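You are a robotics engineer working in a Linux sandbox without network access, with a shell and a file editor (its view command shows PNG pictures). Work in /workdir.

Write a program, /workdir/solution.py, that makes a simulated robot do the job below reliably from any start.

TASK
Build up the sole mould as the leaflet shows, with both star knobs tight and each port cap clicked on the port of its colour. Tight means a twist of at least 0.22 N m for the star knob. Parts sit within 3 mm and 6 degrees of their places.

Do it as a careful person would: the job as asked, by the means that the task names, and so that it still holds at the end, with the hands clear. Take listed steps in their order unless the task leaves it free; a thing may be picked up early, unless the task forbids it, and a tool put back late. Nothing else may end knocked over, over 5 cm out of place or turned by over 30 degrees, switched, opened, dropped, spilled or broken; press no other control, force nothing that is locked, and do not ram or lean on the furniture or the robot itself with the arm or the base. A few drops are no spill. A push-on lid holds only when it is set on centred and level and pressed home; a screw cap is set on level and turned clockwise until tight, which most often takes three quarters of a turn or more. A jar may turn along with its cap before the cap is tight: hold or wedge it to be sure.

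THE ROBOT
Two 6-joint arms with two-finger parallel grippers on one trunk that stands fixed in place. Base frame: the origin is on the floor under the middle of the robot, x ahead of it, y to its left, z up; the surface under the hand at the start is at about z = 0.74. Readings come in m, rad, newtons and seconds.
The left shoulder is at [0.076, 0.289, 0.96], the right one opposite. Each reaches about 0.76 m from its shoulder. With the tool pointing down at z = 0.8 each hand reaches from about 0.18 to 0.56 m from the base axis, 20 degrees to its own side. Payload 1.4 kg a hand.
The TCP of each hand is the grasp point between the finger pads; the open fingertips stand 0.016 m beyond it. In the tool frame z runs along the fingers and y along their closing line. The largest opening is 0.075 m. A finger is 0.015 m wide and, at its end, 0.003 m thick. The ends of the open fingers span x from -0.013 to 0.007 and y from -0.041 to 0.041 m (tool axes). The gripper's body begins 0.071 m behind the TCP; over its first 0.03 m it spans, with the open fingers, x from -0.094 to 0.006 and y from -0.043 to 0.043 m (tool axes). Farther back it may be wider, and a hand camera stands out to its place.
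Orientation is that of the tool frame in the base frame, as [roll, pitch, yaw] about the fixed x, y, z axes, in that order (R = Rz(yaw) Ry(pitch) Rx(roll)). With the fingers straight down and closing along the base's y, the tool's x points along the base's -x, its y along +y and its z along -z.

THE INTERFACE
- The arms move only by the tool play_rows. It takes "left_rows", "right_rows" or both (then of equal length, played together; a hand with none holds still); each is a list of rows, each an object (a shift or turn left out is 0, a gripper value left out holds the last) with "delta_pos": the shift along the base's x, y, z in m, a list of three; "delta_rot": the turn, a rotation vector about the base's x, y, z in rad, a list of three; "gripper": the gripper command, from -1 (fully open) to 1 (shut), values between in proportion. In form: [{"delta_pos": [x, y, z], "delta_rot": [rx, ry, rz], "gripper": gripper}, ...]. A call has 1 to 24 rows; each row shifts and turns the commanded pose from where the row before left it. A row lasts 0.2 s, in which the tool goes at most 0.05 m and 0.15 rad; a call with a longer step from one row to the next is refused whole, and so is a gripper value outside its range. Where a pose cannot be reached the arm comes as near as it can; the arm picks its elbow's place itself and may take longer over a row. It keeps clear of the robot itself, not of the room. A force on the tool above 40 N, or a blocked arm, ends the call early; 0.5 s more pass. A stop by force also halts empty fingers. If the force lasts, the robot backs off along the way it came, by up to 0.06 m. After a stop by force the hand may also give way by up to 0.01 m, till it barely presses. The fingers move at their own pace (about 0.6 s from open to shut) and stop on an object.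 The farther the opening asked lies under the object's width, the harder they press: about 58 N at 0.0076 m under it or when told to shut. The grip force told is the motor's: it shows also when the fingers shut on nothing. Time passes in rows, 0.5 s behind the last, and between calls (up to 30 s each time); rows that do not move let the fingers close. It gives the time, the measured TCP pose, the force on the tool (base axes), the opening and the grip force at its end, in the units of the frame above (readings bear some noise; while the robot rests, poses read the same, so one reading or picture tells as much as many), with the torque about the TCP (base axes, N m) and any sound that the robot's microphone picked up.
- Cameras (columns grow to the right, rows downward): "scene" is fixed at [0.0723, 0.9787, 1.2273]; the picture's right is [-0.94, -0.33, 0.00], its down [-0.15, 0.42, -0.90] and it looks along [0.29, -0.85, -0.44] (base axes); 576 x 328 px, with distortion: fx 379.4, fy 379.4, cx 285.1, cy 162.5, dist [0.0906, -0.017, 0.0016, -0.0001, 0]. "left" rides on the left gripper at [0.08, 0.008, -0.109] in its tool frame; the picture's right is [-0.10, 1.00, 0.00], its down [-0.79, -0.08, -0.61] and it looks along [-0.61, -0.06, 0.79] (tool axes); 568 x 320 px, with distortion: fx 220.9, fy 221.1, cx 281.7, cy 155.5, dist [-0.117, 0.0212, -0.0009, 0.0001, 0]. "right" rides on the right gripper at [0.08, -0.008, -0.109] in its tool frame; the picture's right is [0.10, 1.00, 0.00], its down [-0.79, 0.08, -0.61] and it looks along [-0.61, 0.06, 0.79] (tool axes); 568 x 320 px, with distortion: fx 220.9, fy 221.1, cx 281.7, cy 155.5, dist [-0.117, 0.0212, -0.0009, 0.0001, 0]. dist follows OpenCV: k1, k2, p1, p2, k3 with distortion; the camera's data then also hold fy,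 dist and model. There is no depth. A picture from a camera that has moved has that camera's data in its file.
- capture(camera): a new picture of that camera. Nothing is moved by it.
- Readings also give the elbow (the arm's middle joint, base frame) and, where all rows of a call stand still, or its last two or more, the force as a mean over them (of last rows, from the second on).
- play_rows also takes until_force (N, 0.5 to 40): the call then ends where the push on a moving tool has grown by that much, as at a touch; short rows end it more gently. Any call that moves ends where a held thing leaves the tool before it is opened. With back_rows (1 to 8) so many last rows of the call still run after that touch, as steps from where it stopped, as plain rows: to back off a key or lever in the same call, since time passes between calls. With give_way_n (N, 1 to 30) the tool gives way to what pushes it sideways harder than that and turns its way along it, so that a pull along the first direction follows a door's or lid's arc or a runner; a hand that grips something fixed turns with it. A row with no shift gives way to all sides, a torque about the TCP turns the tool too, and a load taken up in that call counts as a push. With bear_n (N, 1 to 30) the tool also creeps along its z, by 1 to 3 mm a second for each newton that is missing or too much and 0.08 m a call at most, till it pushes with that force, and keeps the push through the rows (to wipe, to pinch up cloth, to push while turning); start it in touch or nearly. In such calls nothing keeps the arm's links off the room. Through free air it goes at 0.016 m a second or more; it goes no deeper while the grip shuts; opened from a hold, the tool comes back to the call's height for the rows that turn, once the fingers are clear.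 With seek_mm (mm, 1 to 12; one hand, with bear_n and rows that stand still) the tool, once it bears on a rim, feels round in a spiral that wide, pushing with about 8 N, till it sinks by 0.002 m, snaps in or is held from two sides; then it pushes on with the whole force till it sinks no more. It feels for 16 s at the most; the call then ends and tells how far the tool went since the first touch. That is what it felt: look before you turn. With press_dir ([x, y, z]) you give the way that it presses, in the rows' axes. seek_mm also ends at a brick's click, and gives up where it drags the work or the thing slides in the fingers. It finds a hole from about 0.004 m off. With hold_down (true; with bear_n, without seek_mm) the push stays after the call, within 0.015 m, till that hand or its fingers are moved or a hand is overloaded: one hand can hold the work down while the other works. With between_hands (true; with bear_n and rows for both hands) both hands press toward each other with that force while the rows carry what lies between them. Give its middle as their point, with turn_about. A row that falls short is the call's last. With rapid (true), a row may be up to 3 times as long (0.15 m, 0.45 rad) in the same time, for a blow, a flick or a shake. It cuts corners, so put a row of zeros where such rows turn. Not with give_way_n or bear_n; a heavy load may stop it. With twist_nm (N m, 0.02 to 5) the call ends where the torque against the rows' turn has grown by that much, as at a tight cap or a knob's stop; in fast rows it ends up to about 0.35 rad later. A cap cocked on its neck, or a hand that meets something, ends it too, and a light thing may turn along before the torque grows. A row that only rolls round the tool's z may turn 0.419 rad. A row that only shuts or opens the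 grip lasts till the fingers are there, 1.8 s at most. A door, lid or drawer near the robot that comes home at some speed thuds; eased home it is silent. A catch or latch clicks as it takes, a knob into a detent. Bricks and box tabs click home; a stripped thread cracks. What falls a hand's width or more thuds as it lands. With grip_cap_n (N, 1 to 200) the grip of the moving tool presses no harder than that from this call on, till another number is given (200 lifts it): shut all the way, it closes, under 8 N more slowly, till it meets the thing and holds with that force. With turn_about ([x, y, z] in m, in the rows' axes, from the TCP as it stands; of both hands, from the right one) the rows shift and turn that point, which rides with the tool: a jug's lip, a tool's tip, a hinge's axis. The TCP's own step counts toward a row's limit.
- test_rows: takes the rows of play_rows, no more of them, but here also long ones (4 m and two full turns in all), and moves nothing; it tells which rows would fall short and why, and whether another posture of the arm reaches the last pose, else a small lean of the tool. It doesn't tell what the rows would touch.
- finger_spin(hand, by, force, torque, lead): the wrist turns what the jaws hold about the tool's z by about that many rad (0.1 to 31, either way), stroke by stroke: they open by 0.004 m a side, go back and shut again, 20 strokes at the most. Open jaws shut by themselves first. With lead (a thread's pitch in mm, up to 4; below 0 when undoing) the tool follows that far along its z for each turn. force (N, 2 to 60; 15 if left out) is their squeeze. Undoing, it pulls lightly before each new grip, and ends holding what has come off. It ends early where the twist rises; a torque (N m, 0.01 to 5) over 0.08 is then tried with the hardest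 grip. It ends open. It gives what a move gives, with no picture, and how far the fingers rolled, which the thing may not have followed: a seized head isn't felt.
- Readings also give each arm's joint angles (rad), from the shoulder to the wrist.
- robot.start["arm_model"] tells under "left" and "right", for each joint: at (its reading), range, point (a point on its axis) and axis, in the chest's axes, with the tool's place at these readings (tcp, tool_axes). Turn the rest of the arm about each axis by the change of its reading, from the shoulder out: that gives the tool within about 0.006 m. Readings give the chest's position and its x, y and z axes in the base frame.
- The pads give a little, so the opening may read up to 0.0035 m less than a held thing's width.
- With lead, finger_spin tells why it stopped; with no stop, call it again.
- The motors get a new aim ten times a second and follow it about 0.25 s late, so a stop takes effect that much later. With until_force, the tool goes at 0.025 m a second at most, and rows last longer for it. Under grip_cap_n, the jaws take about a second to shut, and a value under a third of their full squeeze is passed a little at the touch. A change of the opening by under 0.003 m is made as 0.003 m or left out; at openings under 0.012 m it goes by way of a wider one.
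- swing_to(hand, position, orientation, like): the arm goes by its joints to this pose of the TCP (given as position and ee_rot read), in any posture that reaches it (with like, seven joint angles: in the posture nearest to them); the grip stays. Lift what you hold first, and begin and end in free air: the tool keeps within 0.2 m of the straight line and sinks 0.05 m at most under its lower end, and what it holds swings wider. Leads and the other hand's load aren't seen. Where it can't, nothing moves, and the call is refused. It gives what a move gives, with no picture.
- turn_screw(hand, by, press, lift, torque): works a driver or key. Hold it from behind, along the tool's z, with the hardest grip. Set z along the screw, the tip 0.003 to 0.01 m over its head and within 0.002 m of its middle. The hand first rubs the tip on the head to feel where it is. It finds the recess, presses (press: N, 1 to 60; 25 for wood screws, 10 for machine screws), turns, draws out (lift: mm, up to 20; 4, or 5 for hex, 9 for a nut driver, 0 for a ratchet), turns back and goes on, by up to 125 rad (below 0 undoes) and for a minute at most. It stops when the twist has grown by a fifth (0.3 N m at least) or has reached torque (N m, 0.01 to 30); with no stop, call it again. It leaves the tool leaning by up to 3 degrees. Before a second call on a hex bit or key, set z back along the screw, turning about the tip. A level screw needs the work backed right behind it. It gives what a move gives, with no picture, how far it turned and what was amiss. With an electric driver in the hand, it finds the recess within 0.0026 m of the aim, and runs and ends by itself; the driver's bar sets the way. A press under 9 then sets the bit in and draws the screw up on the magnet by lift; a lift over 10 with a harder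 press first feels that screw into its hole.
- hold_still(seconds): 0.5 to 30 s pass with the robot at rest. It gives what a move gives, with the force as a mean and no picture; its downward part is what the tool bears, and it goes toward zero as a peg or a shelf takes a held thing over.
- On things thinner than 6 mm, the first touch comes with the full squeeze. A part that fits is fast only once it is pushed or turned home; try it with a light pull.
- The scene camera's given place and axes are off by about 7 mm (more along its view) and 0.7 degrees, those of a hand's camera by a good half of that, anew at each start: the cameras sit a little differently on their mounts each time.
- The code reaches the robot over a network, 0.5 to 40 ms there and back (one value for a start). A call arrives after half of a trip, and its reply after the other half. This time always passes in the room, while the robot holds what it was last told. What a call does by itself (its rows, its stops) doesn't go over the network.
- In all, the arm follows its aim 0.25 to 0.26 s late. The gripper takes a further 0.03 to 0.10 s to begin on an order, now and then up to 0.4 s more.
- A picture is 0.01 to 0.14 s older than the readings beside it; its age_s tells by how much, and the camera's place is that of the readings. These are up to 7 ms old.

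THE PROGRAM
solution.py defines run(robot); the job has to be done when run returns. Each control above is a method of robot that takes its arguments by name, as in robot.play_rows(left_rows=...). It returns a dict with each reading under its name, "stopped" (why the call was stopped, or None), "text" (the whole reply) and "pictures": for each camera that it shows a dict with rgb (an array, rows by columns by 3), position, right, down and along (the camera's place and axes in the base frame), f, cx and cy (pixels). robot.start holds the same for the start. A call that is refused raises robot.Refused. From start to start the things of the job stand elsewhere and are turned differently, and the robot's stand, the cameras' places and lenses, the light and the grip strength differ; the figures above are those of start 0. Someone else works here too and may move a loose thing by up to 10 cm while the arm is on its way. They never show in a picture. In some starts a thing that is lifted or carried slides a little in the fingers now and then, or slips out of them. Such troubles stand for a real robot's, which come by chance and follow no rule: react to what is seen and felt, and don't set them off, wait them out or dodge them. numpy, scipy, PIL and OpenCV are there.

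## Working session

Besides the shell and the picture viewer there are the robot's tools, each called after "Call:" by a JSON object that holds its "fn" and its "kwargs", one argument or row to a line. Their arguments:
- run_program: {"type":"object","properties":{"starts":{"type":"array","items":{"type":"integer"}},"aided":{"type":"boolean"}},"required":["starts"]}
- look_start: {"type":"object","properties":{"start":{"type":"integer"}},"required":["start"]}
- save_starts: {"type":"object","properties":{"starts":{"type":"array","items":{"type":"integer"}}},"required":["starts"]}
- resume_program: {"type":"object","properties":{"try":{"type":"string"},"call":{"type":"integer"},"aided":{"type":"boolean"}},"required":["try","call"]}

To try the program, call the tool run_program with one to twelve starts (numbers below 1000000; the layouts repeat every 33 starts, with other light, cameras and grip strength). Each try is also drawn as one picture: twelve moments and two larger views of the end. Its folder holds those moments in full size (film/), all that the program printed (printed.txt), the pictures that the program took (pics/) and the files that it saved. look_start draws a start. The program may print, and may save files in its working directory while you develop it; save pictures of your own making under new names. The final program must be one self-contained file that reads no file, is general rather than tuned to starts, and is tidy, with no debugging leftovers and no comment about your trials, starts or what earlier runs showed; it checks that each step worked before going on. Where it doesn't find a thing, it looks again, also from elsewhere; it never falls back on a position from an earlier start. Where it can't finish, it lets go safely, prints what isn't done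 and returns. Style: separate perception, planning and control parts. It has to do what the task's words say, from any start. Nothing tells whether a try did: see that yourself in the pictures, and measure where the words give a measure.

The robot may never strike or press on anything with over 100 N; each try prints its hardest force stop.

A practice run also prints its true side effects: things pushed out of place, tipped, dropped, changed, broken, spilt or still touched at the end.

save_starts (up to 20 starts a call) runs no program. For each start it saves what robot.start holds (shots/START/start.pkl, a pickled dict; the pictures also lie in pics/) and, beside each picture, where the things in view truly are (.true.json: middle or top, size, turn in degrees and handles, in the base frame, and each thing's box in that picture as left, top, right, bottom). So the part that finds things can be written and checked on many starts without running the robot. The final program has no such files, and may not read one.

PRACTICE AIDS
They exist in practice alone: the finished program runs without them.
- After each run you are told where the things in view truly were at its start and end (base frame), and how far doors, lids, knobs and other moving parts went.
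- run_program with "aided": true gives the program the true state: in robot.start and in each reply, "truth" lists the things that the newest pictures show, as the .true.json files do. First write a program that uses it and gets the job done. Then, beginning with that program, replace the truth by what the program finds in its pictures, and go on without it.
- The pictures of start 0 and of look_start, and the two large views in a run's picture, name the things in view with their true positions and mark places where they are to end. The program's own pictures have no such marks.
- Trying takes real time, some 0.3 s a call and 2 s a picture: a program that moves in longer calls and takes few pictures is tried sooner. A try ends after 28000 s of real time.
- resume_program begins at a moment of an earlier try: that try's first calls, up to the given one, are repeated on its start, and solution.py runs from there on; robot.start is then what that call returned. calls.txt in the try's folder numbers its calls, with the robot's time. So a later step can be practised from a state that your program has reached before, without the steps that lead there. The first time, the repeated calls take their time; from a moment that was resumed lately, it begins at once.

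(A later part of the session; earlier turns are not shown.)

```bash
cd /workdir && ls && wc -l src/*.py && cat src/h_job.py
```

```text
__pycache__
b0.pkl
b1_1.pkl
b1_2.2.pkl
b_.py
base_rect.png
build.sh
cal_008_start15.pkl
cal_008_start18.pkl
cal_008_start5.pkl
colours.pkl
dev.py
devrun.py
e1.py
e2.py
e3.py
e4.py
e5.py
e6.py
e7.py
e8.py
ed1.py
ed2.py
ed3.py
ed4.py
ed5.py
ed6.py
ef.py
ex1.py
final.py
geo.py
hs.py
hs1.pkl
hs2.pkl
kin.py
kv.py
lg.sh
m1.py
m10.py
m11.py
m12.py
m13.py
m14.py
m15.py
m16.py
m2.py
m3.py
m4.py
m5.py
m6.py
m7.py
m8.py
m9.py
mont.py
nm.sh
pics
plt.py
pv.py
qv.py
release.py
rt.py
runs
seq31.pkl
shots
sl.py
sol.py
solution.py
src
src_old1
src_old2
src_old3
src_old4
src_old5
src_old6
start0
stub.py
sub.py
t1.py
t2.py
t3.py
t4.py
t5.py
trk.py
u1.py
u2.py
u3.py
u4.py
up.py
v
w1.py
w2.py
w3.py
w4.py
w5.py
w6.py
w7.py
w8.py
w9.py
x1.py
y1.py
y10.py
y11.py
y12.py
y13.py
y14.py
y15.py
y2.py
y3.py
y4.py
y5.py
y6.py
y7.py
y8.py
y9.py
z1.py
z2.py
z3.py
z4.py
z5.py
z6.py
z7.py
z8.py
   160 src/a_geometry.py
   190 src/b_robot.py
   222 src/c_mould.py
   351 src/d_vision.py
   600 src/e_scene.py
   300 src/f_planning.py
   234 src/g_control.py
   570 src/h_job.py
  2627 total


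# ======================================================================================
# The job
# ======================================================================================

# Tool poses (x, y, z, yaw, tilt) from which each hand surveys the table; the last one is its place of rest.
SURVEY = {
    'right': [(.30, -.22, .90, 0, -15), (.38, -.22, .90, 0, -10), (.46, -.22, .90, 0, 0), (.54, -.20, .90, 0, 18),
              (.48, -.05, .90, 0, 18), (.39, -.05, .90, 0, 0), (.31, -.04, .90, 0, -15), (.32, .07, .94, 30, 12),
              (.40, .04, .92, 100, 10), (.33, .0, .95, 110, 0), (.42, -.12, .92, 90, -10), (.40, -.16, .90, -80, -10),
              (.30, -.44, .95, -30, 0)],
    'left': [(.30, .14, .93, 0, -15), (.40, .14, .93, 0, -3), (.50, .14, .92, 0, 15), (.42, .08, .92, 60, -5),
             (.51, .30, .92, 0, 10), (.40, .30, .96, 0, -4), (.30, .32, .93, 0, -15), (.38, .30, .92, 80, -10),
             (.30, .50, .93, 0, -10), (.39, .50, .93, 0, 0), (.48, .50, .92, 0, 15), (.42, .42, .92, -70, -5),
             (.34, .30, .93, -60, -10), (.28, .52, .95, 35, 0)],
}
# Where a part is aimed, relative to its seat, in one try after another.
AIMS = np.vstack([np.zeros((2, 2)), circle(0, 0, 1.8, 6)[[0, 3, 1, 4, 2, 5]], circle(0, 0, 3.4, 2)]) * MM
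GRAVITY = 9.81
KNOB_PITCH = 1.25 * MM
FREE_TURNS = 5.6     # a knob that has just taken its thread is that far from its collar, and a little more
KNOB_TORQUE = .5     # N m; the leaflet asks for 0.22 at least
CAP_PUSHES = range(6, 39, 4)
# After the steps of one kind, a light part that lies loose in its seat is looked at again.
REVIEWS = {'pin': 'vent', 'knob': 'sprue', 'blue cap': 'sprue'}


def survey_pose(x, y, z, yaw, tilt):
    return tool_pose((x, y, z), yaw * DEG, tilt * DEG)


def show(d):
    return (d * [1e3, 1e3, 1e3, 57.3, 57.3, 57.3]).round(1)


class Lost(Trouble):
    """A thing is nowhere to be seen."""


FAULTS = (Trouble, ArithmeticError, LookupError, ValueError, cv2.error)     # an unusable picture can cause any of them


class Job:
    def __init__(self, robot):
        start = robot.start
        calibration = Calibration({hand: Linkage(hand, start['chest position']) for hand in HANDS},
                                  {hand: inv(read_pose(start, hand)) @ picture_pose(start['pictures'][hand]) for hand in HANDS})
        self.scene = Scene(calibration, [step.kind for step in STEPS])
        self.arms = {hand: Arm(robot, hand, calibration) for hand in HANDS}
        self.working, self.to_do, self.done = None, list(STEPS), defaultdict(list)

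    def note(self, *words):
        print(*words)

    def keep(self, *things):
        pass

    # ---- getting about and looking -----------------------------------------------------------

    def survey(self):
        """Pictures the whole table, calibrates the arms from those pictures and finds the parts."""
        views = []
        self.arms['right'].follow([self.arms['right'].linkage.angles(survey_pose(*SURVEY['right'][-1]))])
        for rise in (0, .03):
            for hand, arm in self.arms.items():
                for place in SURVEY[hand]:
                    arm.follow([arm.linkage.raised(arm.linkage.angles(survey_pose(*place)), rise)])
                    views.append(arm.look())
            if self.scene.calibrate(views):
                break
        else:
            raise Lost('the mould base is not to be seen')
        self.scene.search(views)
        self.keep('survey', None, views, None)
        for part in self.scene.parts:
            if part.missing:
                self.note('missing', part.name)
                self.follow_hints(part)

    def travel(self, hand, T, opening=None):
        """Takes an arm to a pose over everything, after the other arm has gone to rest."""
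        if self.working not in (None, hand):
            self.rest()
        self.working, arm, part = hand, self.arms[hand], self.held_by(hand)
        points = [gripper_skin(round(width, 3)) for width in (arm.width, opening) if width is not None]
        if part:
            radius, corners = part.kind.radius, part.kind.corners
            inner = grid_points(-radius, radius, -radius, radius, .012, corners[:, 2].min())
            points.append(apply(part.grasp.held, np.vstack([corners, inner[part.kind.shape.solids.distance(inner) < 8 * MM]])))
        for clearance in (CLEARANCE, 4 * CLEARANCE):
            up, onward = Planner(self.scene).way(hand, arm.posture, arm.posture_for(T), np.vstack(points), clearance)
            try:
                if opening is not None and opening > arm.width + 3 * MM and up:
                    arm.follow(up)
                    up = []
                return arm.follow(up + onward, .6 if part or clearance > CLEARANCE else 1., opening)
            except Blocked:
                self.note('blocked')
                if clearance > CLEARANCE:
                    raise

    def held_by(self, hand):
        return next((part for part in self.scene.parts if part.hand == hand), None)

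    def rest(self):
        if self.working:
            self.travel(self.working, survey_pose(*SURVEY[self.working][-1]))
        self.working = None

    def look(self, hand):
        view, part = self.arms[hand].look(), self.held_by(hand)
        self.scene.locate([view])
        view.base = self.scene.follow(view, part.kind.shape.solids.placed(view.tool @ part.grasp.held, 2 * MM) if part else Solids([]))
        return view

    def close_views(self, point, count, distance, before=(), axis=np.zeros(3)):
        """Adds to some pictures of a place more from near by and from other sides, by choice along an axis."""
        options, views = Planner(self.scene).viewpoints(point, distance), list(before)

        def cost(option):
            strain, hand, T, way = option
            alike = sum(3 * max(0, 1 - norm(way - unit(view.camera[:3, 3] - point))) for view in views)
            return (strain + alike + (np.arccos(way[2]) / DEG - 38) ** 2 / 300 + .5 * (hand != self.working) - 4 * abs(way @ axis)
                    + .1 * norm(self.scene.calibration.angles(hand, T) - self.arms[hand].posture))

        for _ in range(count if options else 0):
            _, hand, T, _ = min(options, key=cost)
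            self.travel(hand, T, OPEN)
            views.append(self.look(hand))
        self.scene.locate(views)
        return views

    def overview(self):
        views = []
        for hand in sorted(HANDS, key=lambda hand: hand != self.working):
            for place in SURVEY[hand]:
                self.travel(hand, survey_pose(*place), OPEN)
                views.append(self.look(hand))
        self.scene.locate(views)
        return views

    # ---- finding a part ------------------------------------------------------------------------

    def inspect(self, part, spot, yaw=None):
        """Looks closely for a part at a spot, and takes its pose from there. Tells whether it is there."""
        kind, scene, last, views, axis = part.kind, self.scene, [part.pose] * part.loose, [], np.zeros(3)
        for count in (2, 1, 1):
            views = self.close_views(spot, count, max(.175, 2 * kind.radius), views, axis)
            finds = [scene.examine(views, part, spot, yaw if kind.symmetry == 1 else None, Relief(scene.fixtures()))]
            finds += [scene.confirm(views, part, T, doubt_about(T, kind.middle, (2, 2, .5), (1, 1, 2)))
                      for T in last + [T for T in scene.rack_places(part.name) if norm((T[:3, 3] - spot)[:2]) < 15 * MM]]
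            finds = [find for find in finds if find and not scene.taken(kind, find.pose, part)]
            find = max(finds, key=lambda find: find.score, default=None)
            self.note('  inspect', part.name, [f'{f.share:.2f}' for f in finds], find and
                      f'paint {find.paint:.2f} ends {find.ends:.1f} lean {lean_of(find.pose) / DEG:.0f} {(apply(find.pose, kind.middle) - spot) * 1e3}')
            self.keep('inspect', part.name, views, find.pose if find else shift(*spot))
            if not find or not kind.accepts(find, -.15) or kind.accepts(find, .05) and (not kind.ends or find.ends > .7):
                break
            axis = find.pose[:3, 2] * bool(kind.ends)
        part.pose = None
        if find and kind.accepts(find):
            part.lay(find.pose)
        for other in list(scene.gone(views)):
            if other is not part:
                self.note('  gone', other.name)
                other.pose = None
        return part.loose

    def follow_hints(self, part):
        hints = self.scene.hints.get(part.name, [])
        while hints:
            if self.inspect(part, *hints.pop(0)):
                return True
        return False

    def locate(self, part, step):
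        """Finds where a part is now: where it was last, on its seat, near its last place, or anywhere on the table."""
        scene = self.scene

        def check():
            return part.loose and self.inspect(part, part.spot, yaw_of(part.pose)) or self.follow_hints(part)

        by_seat = part.spot is not None and norm((part.spot - apply(scene.base @ step.seat, part.kind.middle))[:2]) < 15 * MM
        if by_seat and step.kind != 'knob':
            height = self.view_seat(part, step, step.seat)
            if height is not None:
                if not step.fastened:
                    self.check_seat(part, step, step.seat, height)
                return
        if check():
            return
        for distance in (.22, .28) if part.spot is not None else ():
            (x, y, _), reach = part.spot, .65 * distance
            views = self.close_views(part.spot, 4, distance)
            self.keep('near', part.name, views, shift(*part.spot))
            scene.search(views, (x - reach, x + reach, y - reach, y + reach), part)
            if check():
                return
        for _ in range(2):
            views = self.overview()
            self.keep('overview', part.name, views, None)
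            scene.search(views, wanted=part)
            if check():
                return
            scene.voids.clear()
        raise Lost(f'the {part.name} is not to be seen')

    # ---- taking and setting down -----------------------------------------------------------------

    def grip(self, part, hand, T, grasp):
        arm, kind = self.arms[hand], part.kind
        self.travel(hand, shift(z=HOVER) @ T @ grasp.tool, grasp.opening)
        view = self.look(hand)
        for height_doubt in (.3, 1.5):
            find = self.scene.confirm([view], part, T, doubt_about(T, kind.middle, (1, 1, height_doubt), (.3, .3, 1)))
            self.note('  before', f'{find.share:.2f} paint {find.paint:.2f}', show(difference(find.pose, T)))
            self.keep('before', part.name, [view], find.pose)
            if kind.accepts(find, -.12) or find.share > .75:
                break
        else:
            self.scene.mishaps.append(T @ grasp.tool)
            raise Trouble(f'the {part.name} is no longer there')
        goal = find.pose @ grasp.tool
        arm.line(shift(z=14 * MM) @ goal)
        arm.line(shift(z=3 * MM) @ goal, 5 * MM)
        arm.settle(goal, .7 * MM)
        self.note('  at grasp', show(difference(goal, arm.tool)))
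        held = inv(arm.tool) @ find.pose
        if norm(difference(goal, arm.tool)[:3]) > 4 * MM or not -6 * MM < arm.close() - grasp.width < 5 * MM:
            self.note('  missed', arm.width)
            self.scene.mishaps.append(goal)
            self.scene.voids += [apply(find.pose, kind.middle)] * (arm.width < 3 * MM)
            arm.open(grasp.opening)
            arm.line(shift(z=HOVER) @ goal)
            raise Trouble(f'the fingers missed the {part.name}')
        self.note('  width', arm.width, grasp.width)
        part.hand, part.grasp = hand, grasp._replace(tool=inv(shift(y=-(held @ grasp.contact)[1, 3]) @ held))
        part.down = -arm.tool[2, :3]
        arm.hold(kind.mass)

    def pick_up(self, part):
        arm = self.arms[part.hand]
        arm.bear(shift(z=HOVER) @ arm.tool, -part.kind.mass * GRAVITY, stride=8 * MM)
        self.check_grasp(part, (1, .5, .5), (1.5, 2, 3))

    def check_grasp(self, part, mm=(.5, .3, .5), degrees=(.5, 1, 1)):
        """Looks how a part sits between the fingers. Gives the base's pose as the same picture shows it.

        What looks like a slide has to show against a second background too.
        """
        arm, views, doubt = self.arms[part.hand], [self.look(part.hand)], spread(np.array(mm), np.array(degrees))
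        steady, slid = self.scene.in_hand(views, part, doubt)
        if slid and not part.kind.mass:
            T = arm.tool
            arm.lift(20 * MM)
            views.append(self.look(part.hand))
            arm.line(T, 7 * MM)
            steady, slid = self.scene.in_hand(views, part, doubt)
        find, view = slid or steady, views[0]
        self.note('  in hand', len(views), 'SLID' if slid else '', f'{find.share:.2f} p{find.paint:.2f} e{find.ends:.1f}', show(difference(find.pose @ part.grasp.contact, part.grasp.held @ part.grasp.contact)),
                  'base', None if view.base is None else show(difference(view.base, self.scene.base))[:3])
        self.keep('hand', part.name, views, view.tool @ find.pose)
        part.grasp, part.down = part.grasp._replace(tool=inv(find.pose)), -view.tool[2, :3]
        return self.scene.base if view.base is None else view.base

    def correct_grasp(self, part, rise):
        """Takes note that a held part is higher than it looks: it is nearer to the camera, along the same ray."""
        tool, T = self.arms[part.hand].tool, self.held_pose(part)
        ray = apply(T, part.kind.middle) - (tool @ self.scene.calibration.mount(part.hand))[:3, 3]
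        part.grasp = part.grasp._replace(tool=inv(shift(*ray * rise / min(ray[2], -.6 * norm(ray))) @ T) @ tool)

    def held_pose(self, part):
        return self.arms[part.hand].tool @ part.grasp.held
< truncated lines 408-414 >
... None
        arm.open(min(part.grasp.opening, part.grasp.width + 14 * MM))
        arm.line(shift(z=HOVER) @ arm.tool, 10 * MM)

    def set_down(self, part, T):
        arm, kind = self.arms[part.hand], part.kind
        self.travel(part.hand, shift(z=25 * MM) @ T @ part.grasp.tool)
        self.check_grasp(part)
        arm.line(shift(z=7 * MM) @ T @ part.grasp.tool)
        arm.lower(T @ part.grasp.tool, apply(T, kind.middle), lambda height: 0)
        self.let_go(part)
        pitch = min(kind.rests, key=lambda pitch: abs(pitch - lean_of(T)))
        part.lay(kind.resting(*part.spot[:2], apply(T, kind.corners)[:, 2].min(),
                              np.arctan2(-T[1, 2], -T[0, 2]) if np.sin(pitch) > .1 else yaw_of(T), pitch))

    def set_aside(self, part):
        self.set_down(part, Route(Planner(self.scene, part), part).aside(part.hand, part.grasp))

    def set_below(self, part):
        T = self.held_pose(part)
        corners = apply(T, part.kind.corners)
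        T = shift(z=(self.scene.relief().at(corners) - corners[:, 2]).max()) @ T
        self.arms[part.hand].lower(T @ part.grasp.tool, apply(T, part.kind.middle), lambda height: 0)
        self.let_go(part)

    def free_hand(self, part):
        """Puts a part on a free spot, or else on whatever lies below. If it has slipped out, takes note of where that was."""
        arm = self.arms[part.hand]
        for way in (self.set_aside, self.set_aside, self.set_below):
            if part.hand and arm.holds:
                with contextlib.suppress(Trouble):
                    way(part)
        if part.hand:
            spot = apply(self.held_pose(part), part.kind.middle)
            part.pose, part.hand, part.spot = None, None, np.r_[spot[:2], self.scene.relief().at(spot) + .01]
            arm.open(arm.width + 12 * MM)
            arm.lift(20 * MM)

    # ---- fitting a part ----------------------------------------------------------------------------

    def insert(self, part, step, seat):
        """Brings a held part onto its seat, given in the base's frame. Tells whether it went there."""
        arm, scene, heavy = self.arms[part.hand], self.scene, part.kind.mass > 0
        self.travel(part.hand, shift(z=step.hover) @ scene.base @ seat @ part.grasp.tool)
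        self.check_grasp(part)
        entered = 0
        for aim in AIMS:
            arm.line(shift(z=step.entry + 8 * MM) @ scene.base @ seat @ part.grasp.tool, 5 * MM)
            seen = self.check_grasp(part) @ seat
            T = shift(*apply(turn(2, yaw_of(arm.tool)), (*aim, 0))) @ seen
            above = shift(z=step.entry + 2.5 * MM) @ T @ part.grasp.tool
            if arm.settle(above, .4 * MM, 4) > 4 * MM:
                self.note('  stuck over seat', show(difference(arm.tool, above)))
                break
            self.note('  over seat', show(difference(self.held_pose(part), shift(z=step.entry) @ T)))
            arm.snapped = False
            height = arm.lower(T @ part.grasp.tool, apply(T, part.kind.middle), lambda height: 0 if height < 0 else 2 if heavy else 4,
                               step.engaged - 2 * MM if heavy else step.release or -np.inf)
            if part.name == 'knob':
                fitted = self.start_thread(part, shift(z=height) @ T)
            elif part.name.endswith('cap'):
                fitted = height < step.engaged and self.click_on(part, T)
            else:
                fitted = height < step.engaged and (not heavy or self.work_down(part, step, seen))
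            if fitted and part.name == 'collar':
                arm.rub(T @ part.grasp.tool, apply(T, part.kind.middle))
            self.note('  fitted', fitted, round(height * 1e3, 1))
            if fitted:
                return True
            arm.bear(shift(z=step.entry + 5 * MM) @ T @ part.grasp.tool, stride=5 * MM)
            entered += height < step.engaged
            if entered > 2:
                break
            if height > step.engaged and not heavy and 3 * MM < abs(step.entry - MM - height) < 8 * MM:
                self.note('  corrected')
                self.correct_grasp(part, .7 * (step.entry - MM - height))
        arm.bear(shift(z=step.hover) @ scene.base @ seat @ part.grasp.tool, stride=5 * MM)
        scene.mishaps.append(scene.base @ seat @ part.grasp.tool)
        return False

    def work_down(self, part, step, T):
        """Takes a ring or the plate down its pins; a ring is kept to the outside. Tells whether it lies flat on its seat."""
        arm, outward = self.arms[part.hand], T[:3, 1] * np.sign(step.seat[1, 3])
        for _ in range(4):
            arm.stir(T @ part.grasp.tool, apply(T, part.kind.middle), 2 * outward)
            self.check_grasp(part)
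            held = self.held_pose(part)
            height = (apply(held, part.kind.middle) - apply(T, part.kind.middle))[2]
            self.note('  worked down', round(height * 1e3, 1), show(difference(held, T)))
            if height < 2.5 * MM and lean_of(held) < 1.8 * DEG:
                return True
            arm.bear(shift(z=min(height + 10 * MM, step.engaged - 3 * MM)) @ T @ part.grasp.tool)
        return False

    def click_on(self, part, T):
        """Pushes a cap home until it is heard to snap. Tells whether it is fast."""
        arm, at = self.arms[part.hand], apply(T, part.kind.middle)
        for push in CAP_PUSHES:
            if arm.snapped or arm.bear(shift(z=-MM) @ T @ part.grasp.tool, push, at):
                break
            self.note(f'    push {push}', arm.snapped, arm.reply[part.hand + '_wrist_force'], show(difference(self.held_pose(part), T)))
        return arm.snapped or arm.is_held_down()

    def start_thread(self, part, T):
        """Turns a knob that stands on its stud, and tells by a light pull whether the thread has taken."""
        arm = self.arms[part.hand]
        arm.sweep([T @ shift(z=-2 * MM) @ turn(2, -angle) @ part.grasp.tool for angle in np.arange(STROKE_STEP, FIRST_TURN, STROKE_STEP)], 3.)
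        return arm.is_held_down()

    def press(self, part, seat, height):
        """Pushes a part that stands too high down with the fingertips."""
        top = apply(self.scene.base @ seat, (0, 0, part.kind.corners[:, 2].max()))
        hand, T = Planner(self.scene, part).poke(top, part.kind.bore)
        arm = self.arms[hand]
        self.travel(hand, shift(z=height + 25 * MM) @ T, part.kind.bore)
        self.look(hand)
        arm.line(shift(z=height + 6 * MM) @ T, 5 * MM)
        arm.settle(shift(z=height + 4 * MM) @ T)
        arm.lower(T, top, lambda height: 10 * (height > 0))
        arm.bear(shift(z=25 * MM) @ T, stride=8 * MM)

    def view_seat(self, part, step, seat):
        """Looks from several sides for a part on or over its seat. Gives its height there, or None."""
        kind, scene = part.kind, self.scene
        part.lay(shift(z=step.entry) @ scene.base @ seat)
        views = [self.look(self.working)]
        for count, least in zip((1, 2), (.4, .25) if kind.paint == 'steel' else (.6, .45)):
            views = self.close_views(apply(scene.base @ seat, kind.middle), count, max(.175, 2 * kind.radius), views)
            find, height = scene.on_seat(views, part, seat, step.entry + 4 * MM)
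            self.note('  on seat', len(views), f'{find.share:.2f} paint {find.paint:.2f} ends {find.ends:.1f} height {height * 1e3:.1f}')
            self.keep('seated', part.name, views, find.pose)
            if find.share > least and height < step.play:
                break
        if find.share < (least if height < step.play else .45) or find.ends < -.7:
            return None
        part.lay(find.pose)
        return height

    def check_seat(self, part, step, seat, height):
        """Takes a part that was seen at some height over its seat for seated, if need be after pressing it home."""
        for _ in range(0 if part.kind.mass else 2):
            if height is not None and height > step.play:
                self.press(part, seat, height)
                height = self.view_seat(part, step, seat)
        if height is not None and height < step.play:
            part.seat = seat

    def choose(self, step):
        """Of several like parts, the one that lies as far to the left as this seat does among theirs."""
        parts = [p for p in self.scene.parts if p.name == step.kind and p.seat is None]
        seats = sorted([s for s in STEPS if s.kind == step.kind][-len(parts):], key=lambda s: (self.scene.base @ s.seat)[1, 3])
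        parts.sort(key=lambda p: 0 if p.spot is None else p.spot[1])
        return next(part for part, other in zip(parts, seats) if other is step)

    def carry(self, part, step):
        """Takes a part one stage on its way: onto its seat, or to a spot where it can be taken better."""
        for tight in (False, True):
            route = Route(Planner(self.scene, part, tight), part, step)
            cost, hand, T, grasp = route.pick()
            if np.isfinite(cost):
                break
        else:
            raise Trouble(f'no way to take the {part.name} to its seat')
        self.note(part.name, hand, f'tight {tight} cost {cost:.1f} tilt {np.arccos(-(T @ grasp.tool)[2, 2]) / DEG:.0f} touch {grasp.touch * 1e3}')
        self.grip(part, hand, T, grasp)
        offset = difference(T, self.scene.base @ step.seat)[:3]
        if step.fastened and norm(offset[:2]) < 5 * MM and offset[2] < step.entry + 4 * MM and self.arms[hand].is_held_down():
            return self.leave_fastened(part, step, np.clip(offset[2], 0, step.entry))
        self.pick_up(part)
        at_seat, T = route.put(hand, part.grasp)
        if not at_seat:
            return self.set_down(part, T)
        seat = step.seat @ inv(route.seat) @ T
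        if not self.insert(part, step, seat):
            raise Trouble(f'the {part.name} does not go in')
        if part.name == 'knob':
            return self.leave_fastened(part, step, step.entry)
        self.let_go(part)
        return self.check_seat(part, step, seat, self.view_seat(part, step, seat))

    def leave_fastened(self, part, step, height):
        """Lets go of a part that has held against a pull. A knob may be that high up its stud."""
        self.let_go(part)
        part.seat = shift(z=height * (part.name == 'knob')) @ step.seat

    def install(self, part, step):
        """Seats a part, in as many stages and tries as it takes."""
        self.scene.mishaps, self.scene.voids = [], []
        for _ in range(12):
            try:
                if part.hand:
                    self.free_hand(part)
                self.locate(part, step)
                if part.seat is None:
                    self.carry(part, step)
            except Lost:
                raise
            except FAULTS as fault:
                print(f'Trying anew: {fault}.')
            if part.seat is not None:
                return
        raise Trouble(f'the {part.name} does not go onto its seat')

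    def review(self, part, step):
        """Looks again at a part that was seated, and seats it anew if it has been disturbed."""
        part.lay(self.scene.pose_of(part))
        part.seat = None
        self.install(part, step)

    # ---- clamping ----------------------------------------------------------------------------------

    def turn_knob(self, part, turns):
        """Gives a knob some clockwise turns, stroke by stroke. Tells whether it got tight before that."""
        hand, tools = Planner(self.scene, part).stroke(part.kind, self.scene.base @ part.seat)
        arm, opening, most, tight = self.arms[hand], part.kind.grips[0][1] + GAP, 2 * np.pi * turns, False
        self.travel(hand, shift(z=HOVER) @ self.scene.base @ part.seat @ tools[0], opening)
        seen = self.look(hand).base
        base = self.scene.base if seen is None else seen
        while most > 0 and not tight:
            stroke = base @ part.seat @ tools[:2 + int(most / STROKE_STEP)]
            arm.line(shift(z=3 * MM) @ stroke[0])
            arm.settle(stroke[0], .7 * MM)
            if abs(arm.close() - part.kind.grips[0][1]) > 6 * MM:
                arm.open(opening)
                break
            turned, tight = arm.twist(stroke[1:], KNOB_TORQUE)
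            self.note('  stroke', round(turned / DEG), tight, arm.width, arm.reply[hand + '_moment'][2])
            most -= max(turned, STROKE_STEP)
            part.seat = shift(z=-turned / (2 * np.pi) * KNOB_PITCH) @ part.seat
            arm.bear(arm.tool)
            arm.open(opening)
            if most > 0 and not tight:
                arm.follow([arm.posture_for(shift(z=3 * MM) @ T) for T in stroke[::-1]])
        arm.line(shift(z=HOVER) @ arm.tool, 10 * MM)
        return tight

    def screw_down(self, part, step, turns=None):
        """Gives a knob some turns, or else makes it tight on its collar. After a failure it is looked at and tried anew."""
        for _ in range(4):
            with contextlib.suppress(Trouble):
                tight = self.turn_knob(part, turns or 8)
                height = part.seat[2, 3] - step.seat[2, 3]
                self.note('knob', tight, round(height * 1e3, 1))
                if (height < step.entry - (turns - 1) * KNOB_PITCH) if turns else tight and height < step.play:
                    return
            self.review(part, step)
        raise Trouble('a knob does not get tight')

    def clamp(self, heel, toe):
        """Tightens the knobs, each given with its step, in turn.

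        A single knob levers the plate's far end up, and the loose sprue bush with it. So the heel's knob is run down
        until it nearly touches, and the toe's, which is next to the bush, takes the first load.
        """
        self.screw_down(*heel, turns=FREE_TURNS)
        for knob in (toe, heel, toe, heel):
            self.screw_down(*knob)

    # ---- the whole job -------------------------------------------------------------------------------

    def build(self):
        self.survey()
        while self.to_do:
            name, done = self.to_do[0].kind, self.done
            for step in [step for step in self.to_do if step.kind == name]:
                done[name].append((self.choose(step), step))
                self.install(*done[name][-1])
            if name == 'knob':
                self.clamp(*done[name])
            for part, step in done[REVIEWS.get(name)]:
                self.review(part, step)
            del self.to_do[:len(done[name])]

    def stand_clear(self):
        for part in self.scene.parts:
            if part.hand:
                self.free_hand(part)
        if self.working:
            self.arms[self.working].open(self.arms[self.working].width + 10 * MM)
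        self.rest()


def run(robot):
    job = Job(robot)
    for stage in (job.build, job.stand_clear):
        try:
            stage()
        except (*FAULTS, robot.Refused) as fault:
            print(f'Stopped: {fault}.')
    print('Not done: ' + ', '.join(step.kind for step in job.to_do) if job.to_do else 'The mould is built up.')
```

```bash
cd /workdir && cat src/g_control.py && sed -n 262,278p src/h_job.py
```

```text
# ======================================================================================
# Control
# ======================================================================================

class Blocked(Trouble):
    """A move through free air was stopped."""


def read_pose(reply, hand):
    return pose(Rotation.from_euler('xyz', reply[hand + '_ee_rot']).as_matrix(), reply[hand + '_position'])


def picture_pose(picture):
    left, _, right = np.linalg.svd(np.array([picture['right'], picture['down'], picture['along']], float).T)
    return pose(left @ right, picture['position'])


class Arm:
    """Moves one arm in the calibrated frame.

    In free air, rows are worked out from the readings, which takes up the sag. In touch with the work
    the joints serve as springs: the arm keeps count of its aim, and the aim's lead over the readings
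    both sets and tells the forces.
    """
    STIFFNESS = np.array([80., 80., 80., 10., 10., 10.])     # N m per rad
    STIRS = np.c_[circle(0, 0, 3, 8)[[0, 4, 2, 6, 1, 5, 3, 7]], np.zeros(8)]     # pushes to and fro, N

    def __init__(self, robot, hand, calibration):
        self.robot, self.hand, self.calibration = robot, hand, calibration
        self.linkage, self.reply = calibration.linkages[hand], robot.start
        self.load, self.held_width, self.aim, self.snapped = 0., None, None, False

    def note(self, *words):
        self.robot.note(*words)

    @property
    def posture(self):
        return self.linkage.angles(read_pose(self.reply, self.hand))

    @property
    def tool(self):
        return self.calibration.tool(self.hand, self.posture, self.load)

    @property
    def width(self):
        return self.reply[self.hand + '_grip_width']

    @property
    def holds(self):
        return self.held_width is not None

    def posture_for(self, T):
        q = self.calibration.angles(self.hand, T, self.load)
        if not np.isfinite(q).all():
            raise Trouble(f'out of reach for the {self.hand} arm')
        return q

    def play(self, steps, opening=None, **options):
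        """Plays steps (shift, rotation vector) as rows. Tells why it stopped early, if it did."""
        rows = [{'delta_pos': (step[:3] / count).tolist(), 'delta_rot': (step[3:] / count).tolist()} for step in steps
                for count in [1 + int(max(norm(step[:3]) / .049, norm(step[3:]) / .148))] for _ in range(count)]
        if opening is not None:
            rows[0]['gripper'] = float(1 - 2 * min(opening, OPEN) / OPEN)
        for first in range(0, len(rows), 24):
            try:
                self.reply = self.robot.play_rows(**{self.hand + '_rows': rows[first:first + 24]}, **options)
            except self.robot.Refused as refusal:
                raise Trouble(f'a move was refused: {refusal}') from refusal
            self.snapped |= any(sound in self.reply['text'].partition('heard:')[2] for sound in ('snap', 'click'))
            if self.reply['stopped']:
                self.aim = None
            self.check_hold()
            if self.reply['stopped']:
                return self.reply['stopped']
        return None

    def check_hold(self):
        if self.holds and (self.width < 2 * MM or 'left the tool' in (self.reply['stopped'] or '')):
            self.hold(None)
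            raise Trouble('the part has slipped out')
        if self.holds and self.width < self.held_width - 5 * MM:
            self.hold(self.load)
            raise Trouble('the part has turned in the fingers')

    # ---- in free air -----------------------------------------------------------------------

    def follow(self, postures, pace=1., opening=None):
        """Goes along straight lines in joint space through some postures."""
        postures, self.aim = [self.posture, *postures], None
        fine = np.vstack([np.linspace(a, b, 2 + int(norm(b - a) / .05))[:-1] for a, b in zip(postures, postures[1:])] + [postures[-1]])
        moves = np.array(self.steps_between(fine))
        times = np.r_[0, np.cumsum(np.maximum(norm(moves[:, :3]) / .046, norm(moves[:, 3:]) / .14) / pace + 1e-9)]
        at = np.linspace(0, times[-1], 2 + int(times[-1]))
        stopped = self.play(self.steps_between(np.array([np.interp(at, times, column) for column in fine.T]).T), opening)
        if stopped:
            raise Blocked(f'the {self.hand} arm was stopped: {stopped}')

    def steps_between(self, postures):
        poses = [self.linkage.frames(q)[-1] for q in postures]
        return [difference(b, a) for a, b in zip(poses, poses[1:])]

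    def lift(self, height):
        self.follow([self.linkage.raised(self.posture, height)], .3)

    def line(self, T, stride=15 * MM):
        """Goes straight to a pose."""
        self.aim = None
        self.bear(T, stride=stride)
        self.aim = None

    def settle(self, T, tolerance=.5 * MM, tries=3):
        """Corrects the tool's place until it is near a pose; its height matters less. Gives the miss that is left."""
        misses = [np.inf, np.inf]
        for _ in range(tries + 1):
            miss = difference(T, self.tool)
            misses.append(norm(miss[:3] * (1, 1, .3)))
            stuck = misses[-1] > max(4 * MM, .8 * misses[-3])
            if misses[-1] < tolerance and norm(miss[3:]) < tolerance / .07 or stuck or len(misses) > tries + 2:
                break
            self.line(displaced(self.tool, .75 * miss))
        return misses[-1]

    # ---- in touch ----------------------------------------------------------------------------

    def wound(self, T, force, at=None):
        """The aim that holds the tool at a pose while it exerts a force at a point."""
        q = self.posture_for(T)
        twists = self.linkage.twists(self.calibration.true_frames(self.hand, q, 0))
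        return q + np.r_[force, np.cross(T[:3, 3] if at is None else at, force)] @ twists / self.STIFFNESS

    def bear(self, T, push=0., at=None, stride=3 * MM):
        """Moves the aim to a pose, and beyond it for a push; the push counts from when the arm was last free."""
        start, self.aim = self.posture if self.aim is None else self.aim, self.wound(T, (0, 0, -push), at)
        step, = self.steps_between([start, self.aim])
        count = 1 + int(max(norm(step[:3]) / stride, norm(step[3:]) / min(.08, 10 * stride)))
        return self.play([step / count] * count)

    def lower(self, T, at, force, floor=-np.inf):
        """Lowers the tool towards a pose, or to a floor above it. Gives the height that is left, measured at a point.

        While it sticks it pushes harder, up to the force that a function allows at that height.
        """
        point, push = apply(inv(T), at), 0
        height = apply(self.tool, point)[2] - at[2]
        while height > floor + MM:
            stopped = self.bear(shift(z=max(height - 7 * MM, floor - MM, -3 * MM)) @ T, push, at)
            before, height = height, apply(self.tool, point)[2] - at[2]
            self.note(f'    lower {push:.0f} N', show(difference(self.tool @ shift(*point), T @ shift(*point))), stopped or self.exerts(at)[2].round(1))
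            if stopped or before - height < MM and push >= force(height):
                break
            push += (2 + push / 4) * (before - height < MM)
        return height

    def stir(self, T, at, bias):
        """Lowers the tool to a pose while it pushes this way and that, so that no rim holds the work up.

        The pushes act at a point and lean towards a bias, which is the last of them. Where it sticks, it bears down harder.
        """
        point, ways = apply(inv(T), at), self.STIRS
        height, stalls = apply(self.tool, point)[2] - at[2], 0
        while height > MM and stalls < 4:
            drops, push = np.maximum(height - np.linspace(2, 10, len(ways)) * MM, -3 * MM), (0, 0, -2 * stalls)
            self.wind([self.wound(shift(z=z) @ T, bias + way + push, at + (0, 0, height)) for z, way in zip(drops, ways)])
            before, height = height, apply(self.tool, point)[2] - at[2]
            stalls += before - height < 2.5 * MM
            self.note('    stir', show(difference(self.tool @ shift(*point), T @ shift(*point))), self.aim is not None and self.exerts(at)[:3].round(1))
        self.wind([self.wound(shift(z=height + z) @ T, force, at) for z, force in ((0, 1.5 * bias), (-2 * MM, bias), (-2 * MM, 0 * bias))])

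    def rub(self, T, at):
        """Pushes this way and that at a point while it bears down lightly, so that the work drops off any small ledge."""
        self.wind([self.wound(shift(z=-2 * MM) @ T, way + (0, 0, -2), at) for way in (*self.STIRS, np.zeros(3))])

    def wind(self, aims):
        """Moves the aim through some postures, and dwells at each."""
        aims = [self.posture if self.aim is None else self.aim, *aims]
        self.aim = aims[-1]
        fine = [q for a, b in zip(aims, aims[1:]) for q in [*np.linspace(a, b, 3 + int(norm(b - a) / .2))[1:], b]]
        return self.play(self.steps_between([aims[0], *fine]))

    def sweep(self, poses, push=0., **options):
        """Moves the aim through some poses, one for each row."""
        aims = [self.posture if self.aim is None else self.aim] + [self.wound(T, (0, 0, -push)) for T in poses]
        self.aim = aims[-1]
        return self.play(self.steps_between(aims), **options)

    def twist(self, poses, torque):
        """Turns clockwise through some poses until the torque has grown by so much. Gives the angle, and whether it has."""
        before = yaw_of(self.tool)
        stopped = self.sweep(poses, 1., twist_nm=torque)
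        return (before - yaw_of(self.tool) + .5) % (2 * np.pi) - .5, 'torque' in (stopped or '')

    def is_held_down(self):
        """Whether the tool stays where it is under a light pull."""
        self.bear(self.tool)
        T = self.tool
        self.bear(shift(z=6 * MM) @ T, -2.)
        risen = self.tool[2, 3] - T[2, 3]
        self.note('    pull', risen * 1e3, self.exerts(T[:3, 3])[2], self.reply[self.hand + '_wrist_force'])
        self.bear(T)
        return risen < 3.5 * MM

    def exerts(self, at):
        """The force that the tool exerts, and its moment about a point."""
        twists = self.linkage.twists(self.calibration.true_frames(self.hand, self.posture, 0))
        return np.linalg.solve((adjoint(shift(*-at)) @ twists).T, self.STIFFNESS * (self.aim - self.posture))

    # ---- fingers and camera --------------------------------------------------------------------

    def hold(self, mass):
        """Takes note of a part of that mass between the fingers, or of none."""
        self.held_width, self.load, self.aim = None if mass is None else self.width, mass or 0., None

    def open(self, width=OPEN):
        self.hold(None)
        self.play([np.zeros(6)], width)

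    def close(self, force=60):
        self.play([np.zeros(6)], 0., grip_cap_n=force)
        return self.width

    def come_to_rest(self):
        """Waits until the readings stand still; the arm may still be moving when a call returns."""
        for _ in range(8):
            before = self.tool
            self.play([np.zeros(6)])
            if norm(difference(self.tool, before) * (1, 1, 1, .15, .15, .15)) < .5 * MM:
                break

    def look(self):
        self.come_to_rest()
        picture = self.robot.capture(camera=self.hand)['pictures'][self.hand]
        return View(picture, self.hand, self.posture, self.width, self.load)
                  'base', None if view.base is None else show(difference(view.base, self.scene.base))[:3])
        self.keep('hand', part.name, views, view.tool @ find.pose)
        part.grasp, part.down = part.grasp._replace(tool=inv(find.pose)), -view.tool[2, :3]
        return self.scene.base if view.base is None else view.base

    def correct_grasp(self, part, rise):
        """Takes note that a held part is higher than it looks: it is nearer to the camera, along the same ray."""
        tool, T = self.arms[part.hand].tool, self.held_pose(part)
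        ray = apply(T, part.kind.middle) - (tool @ self.scene.calibration.mount(part.hand))[:3, 3]
        part.grasp = part.grasp._replace(tool=inv(shift(*ray * rise / min(ray[2], -.6 * norm(ray))) @ T) @ tool)

    def held_pose(self, part):
        return self.arms[part.hand].tool @ part.grasp.held

    def let_go(self, part):
        """Takes the strain out of the arm, opens the fingers and lifts them clear."""
        arm = self.arms[part.hand]
```

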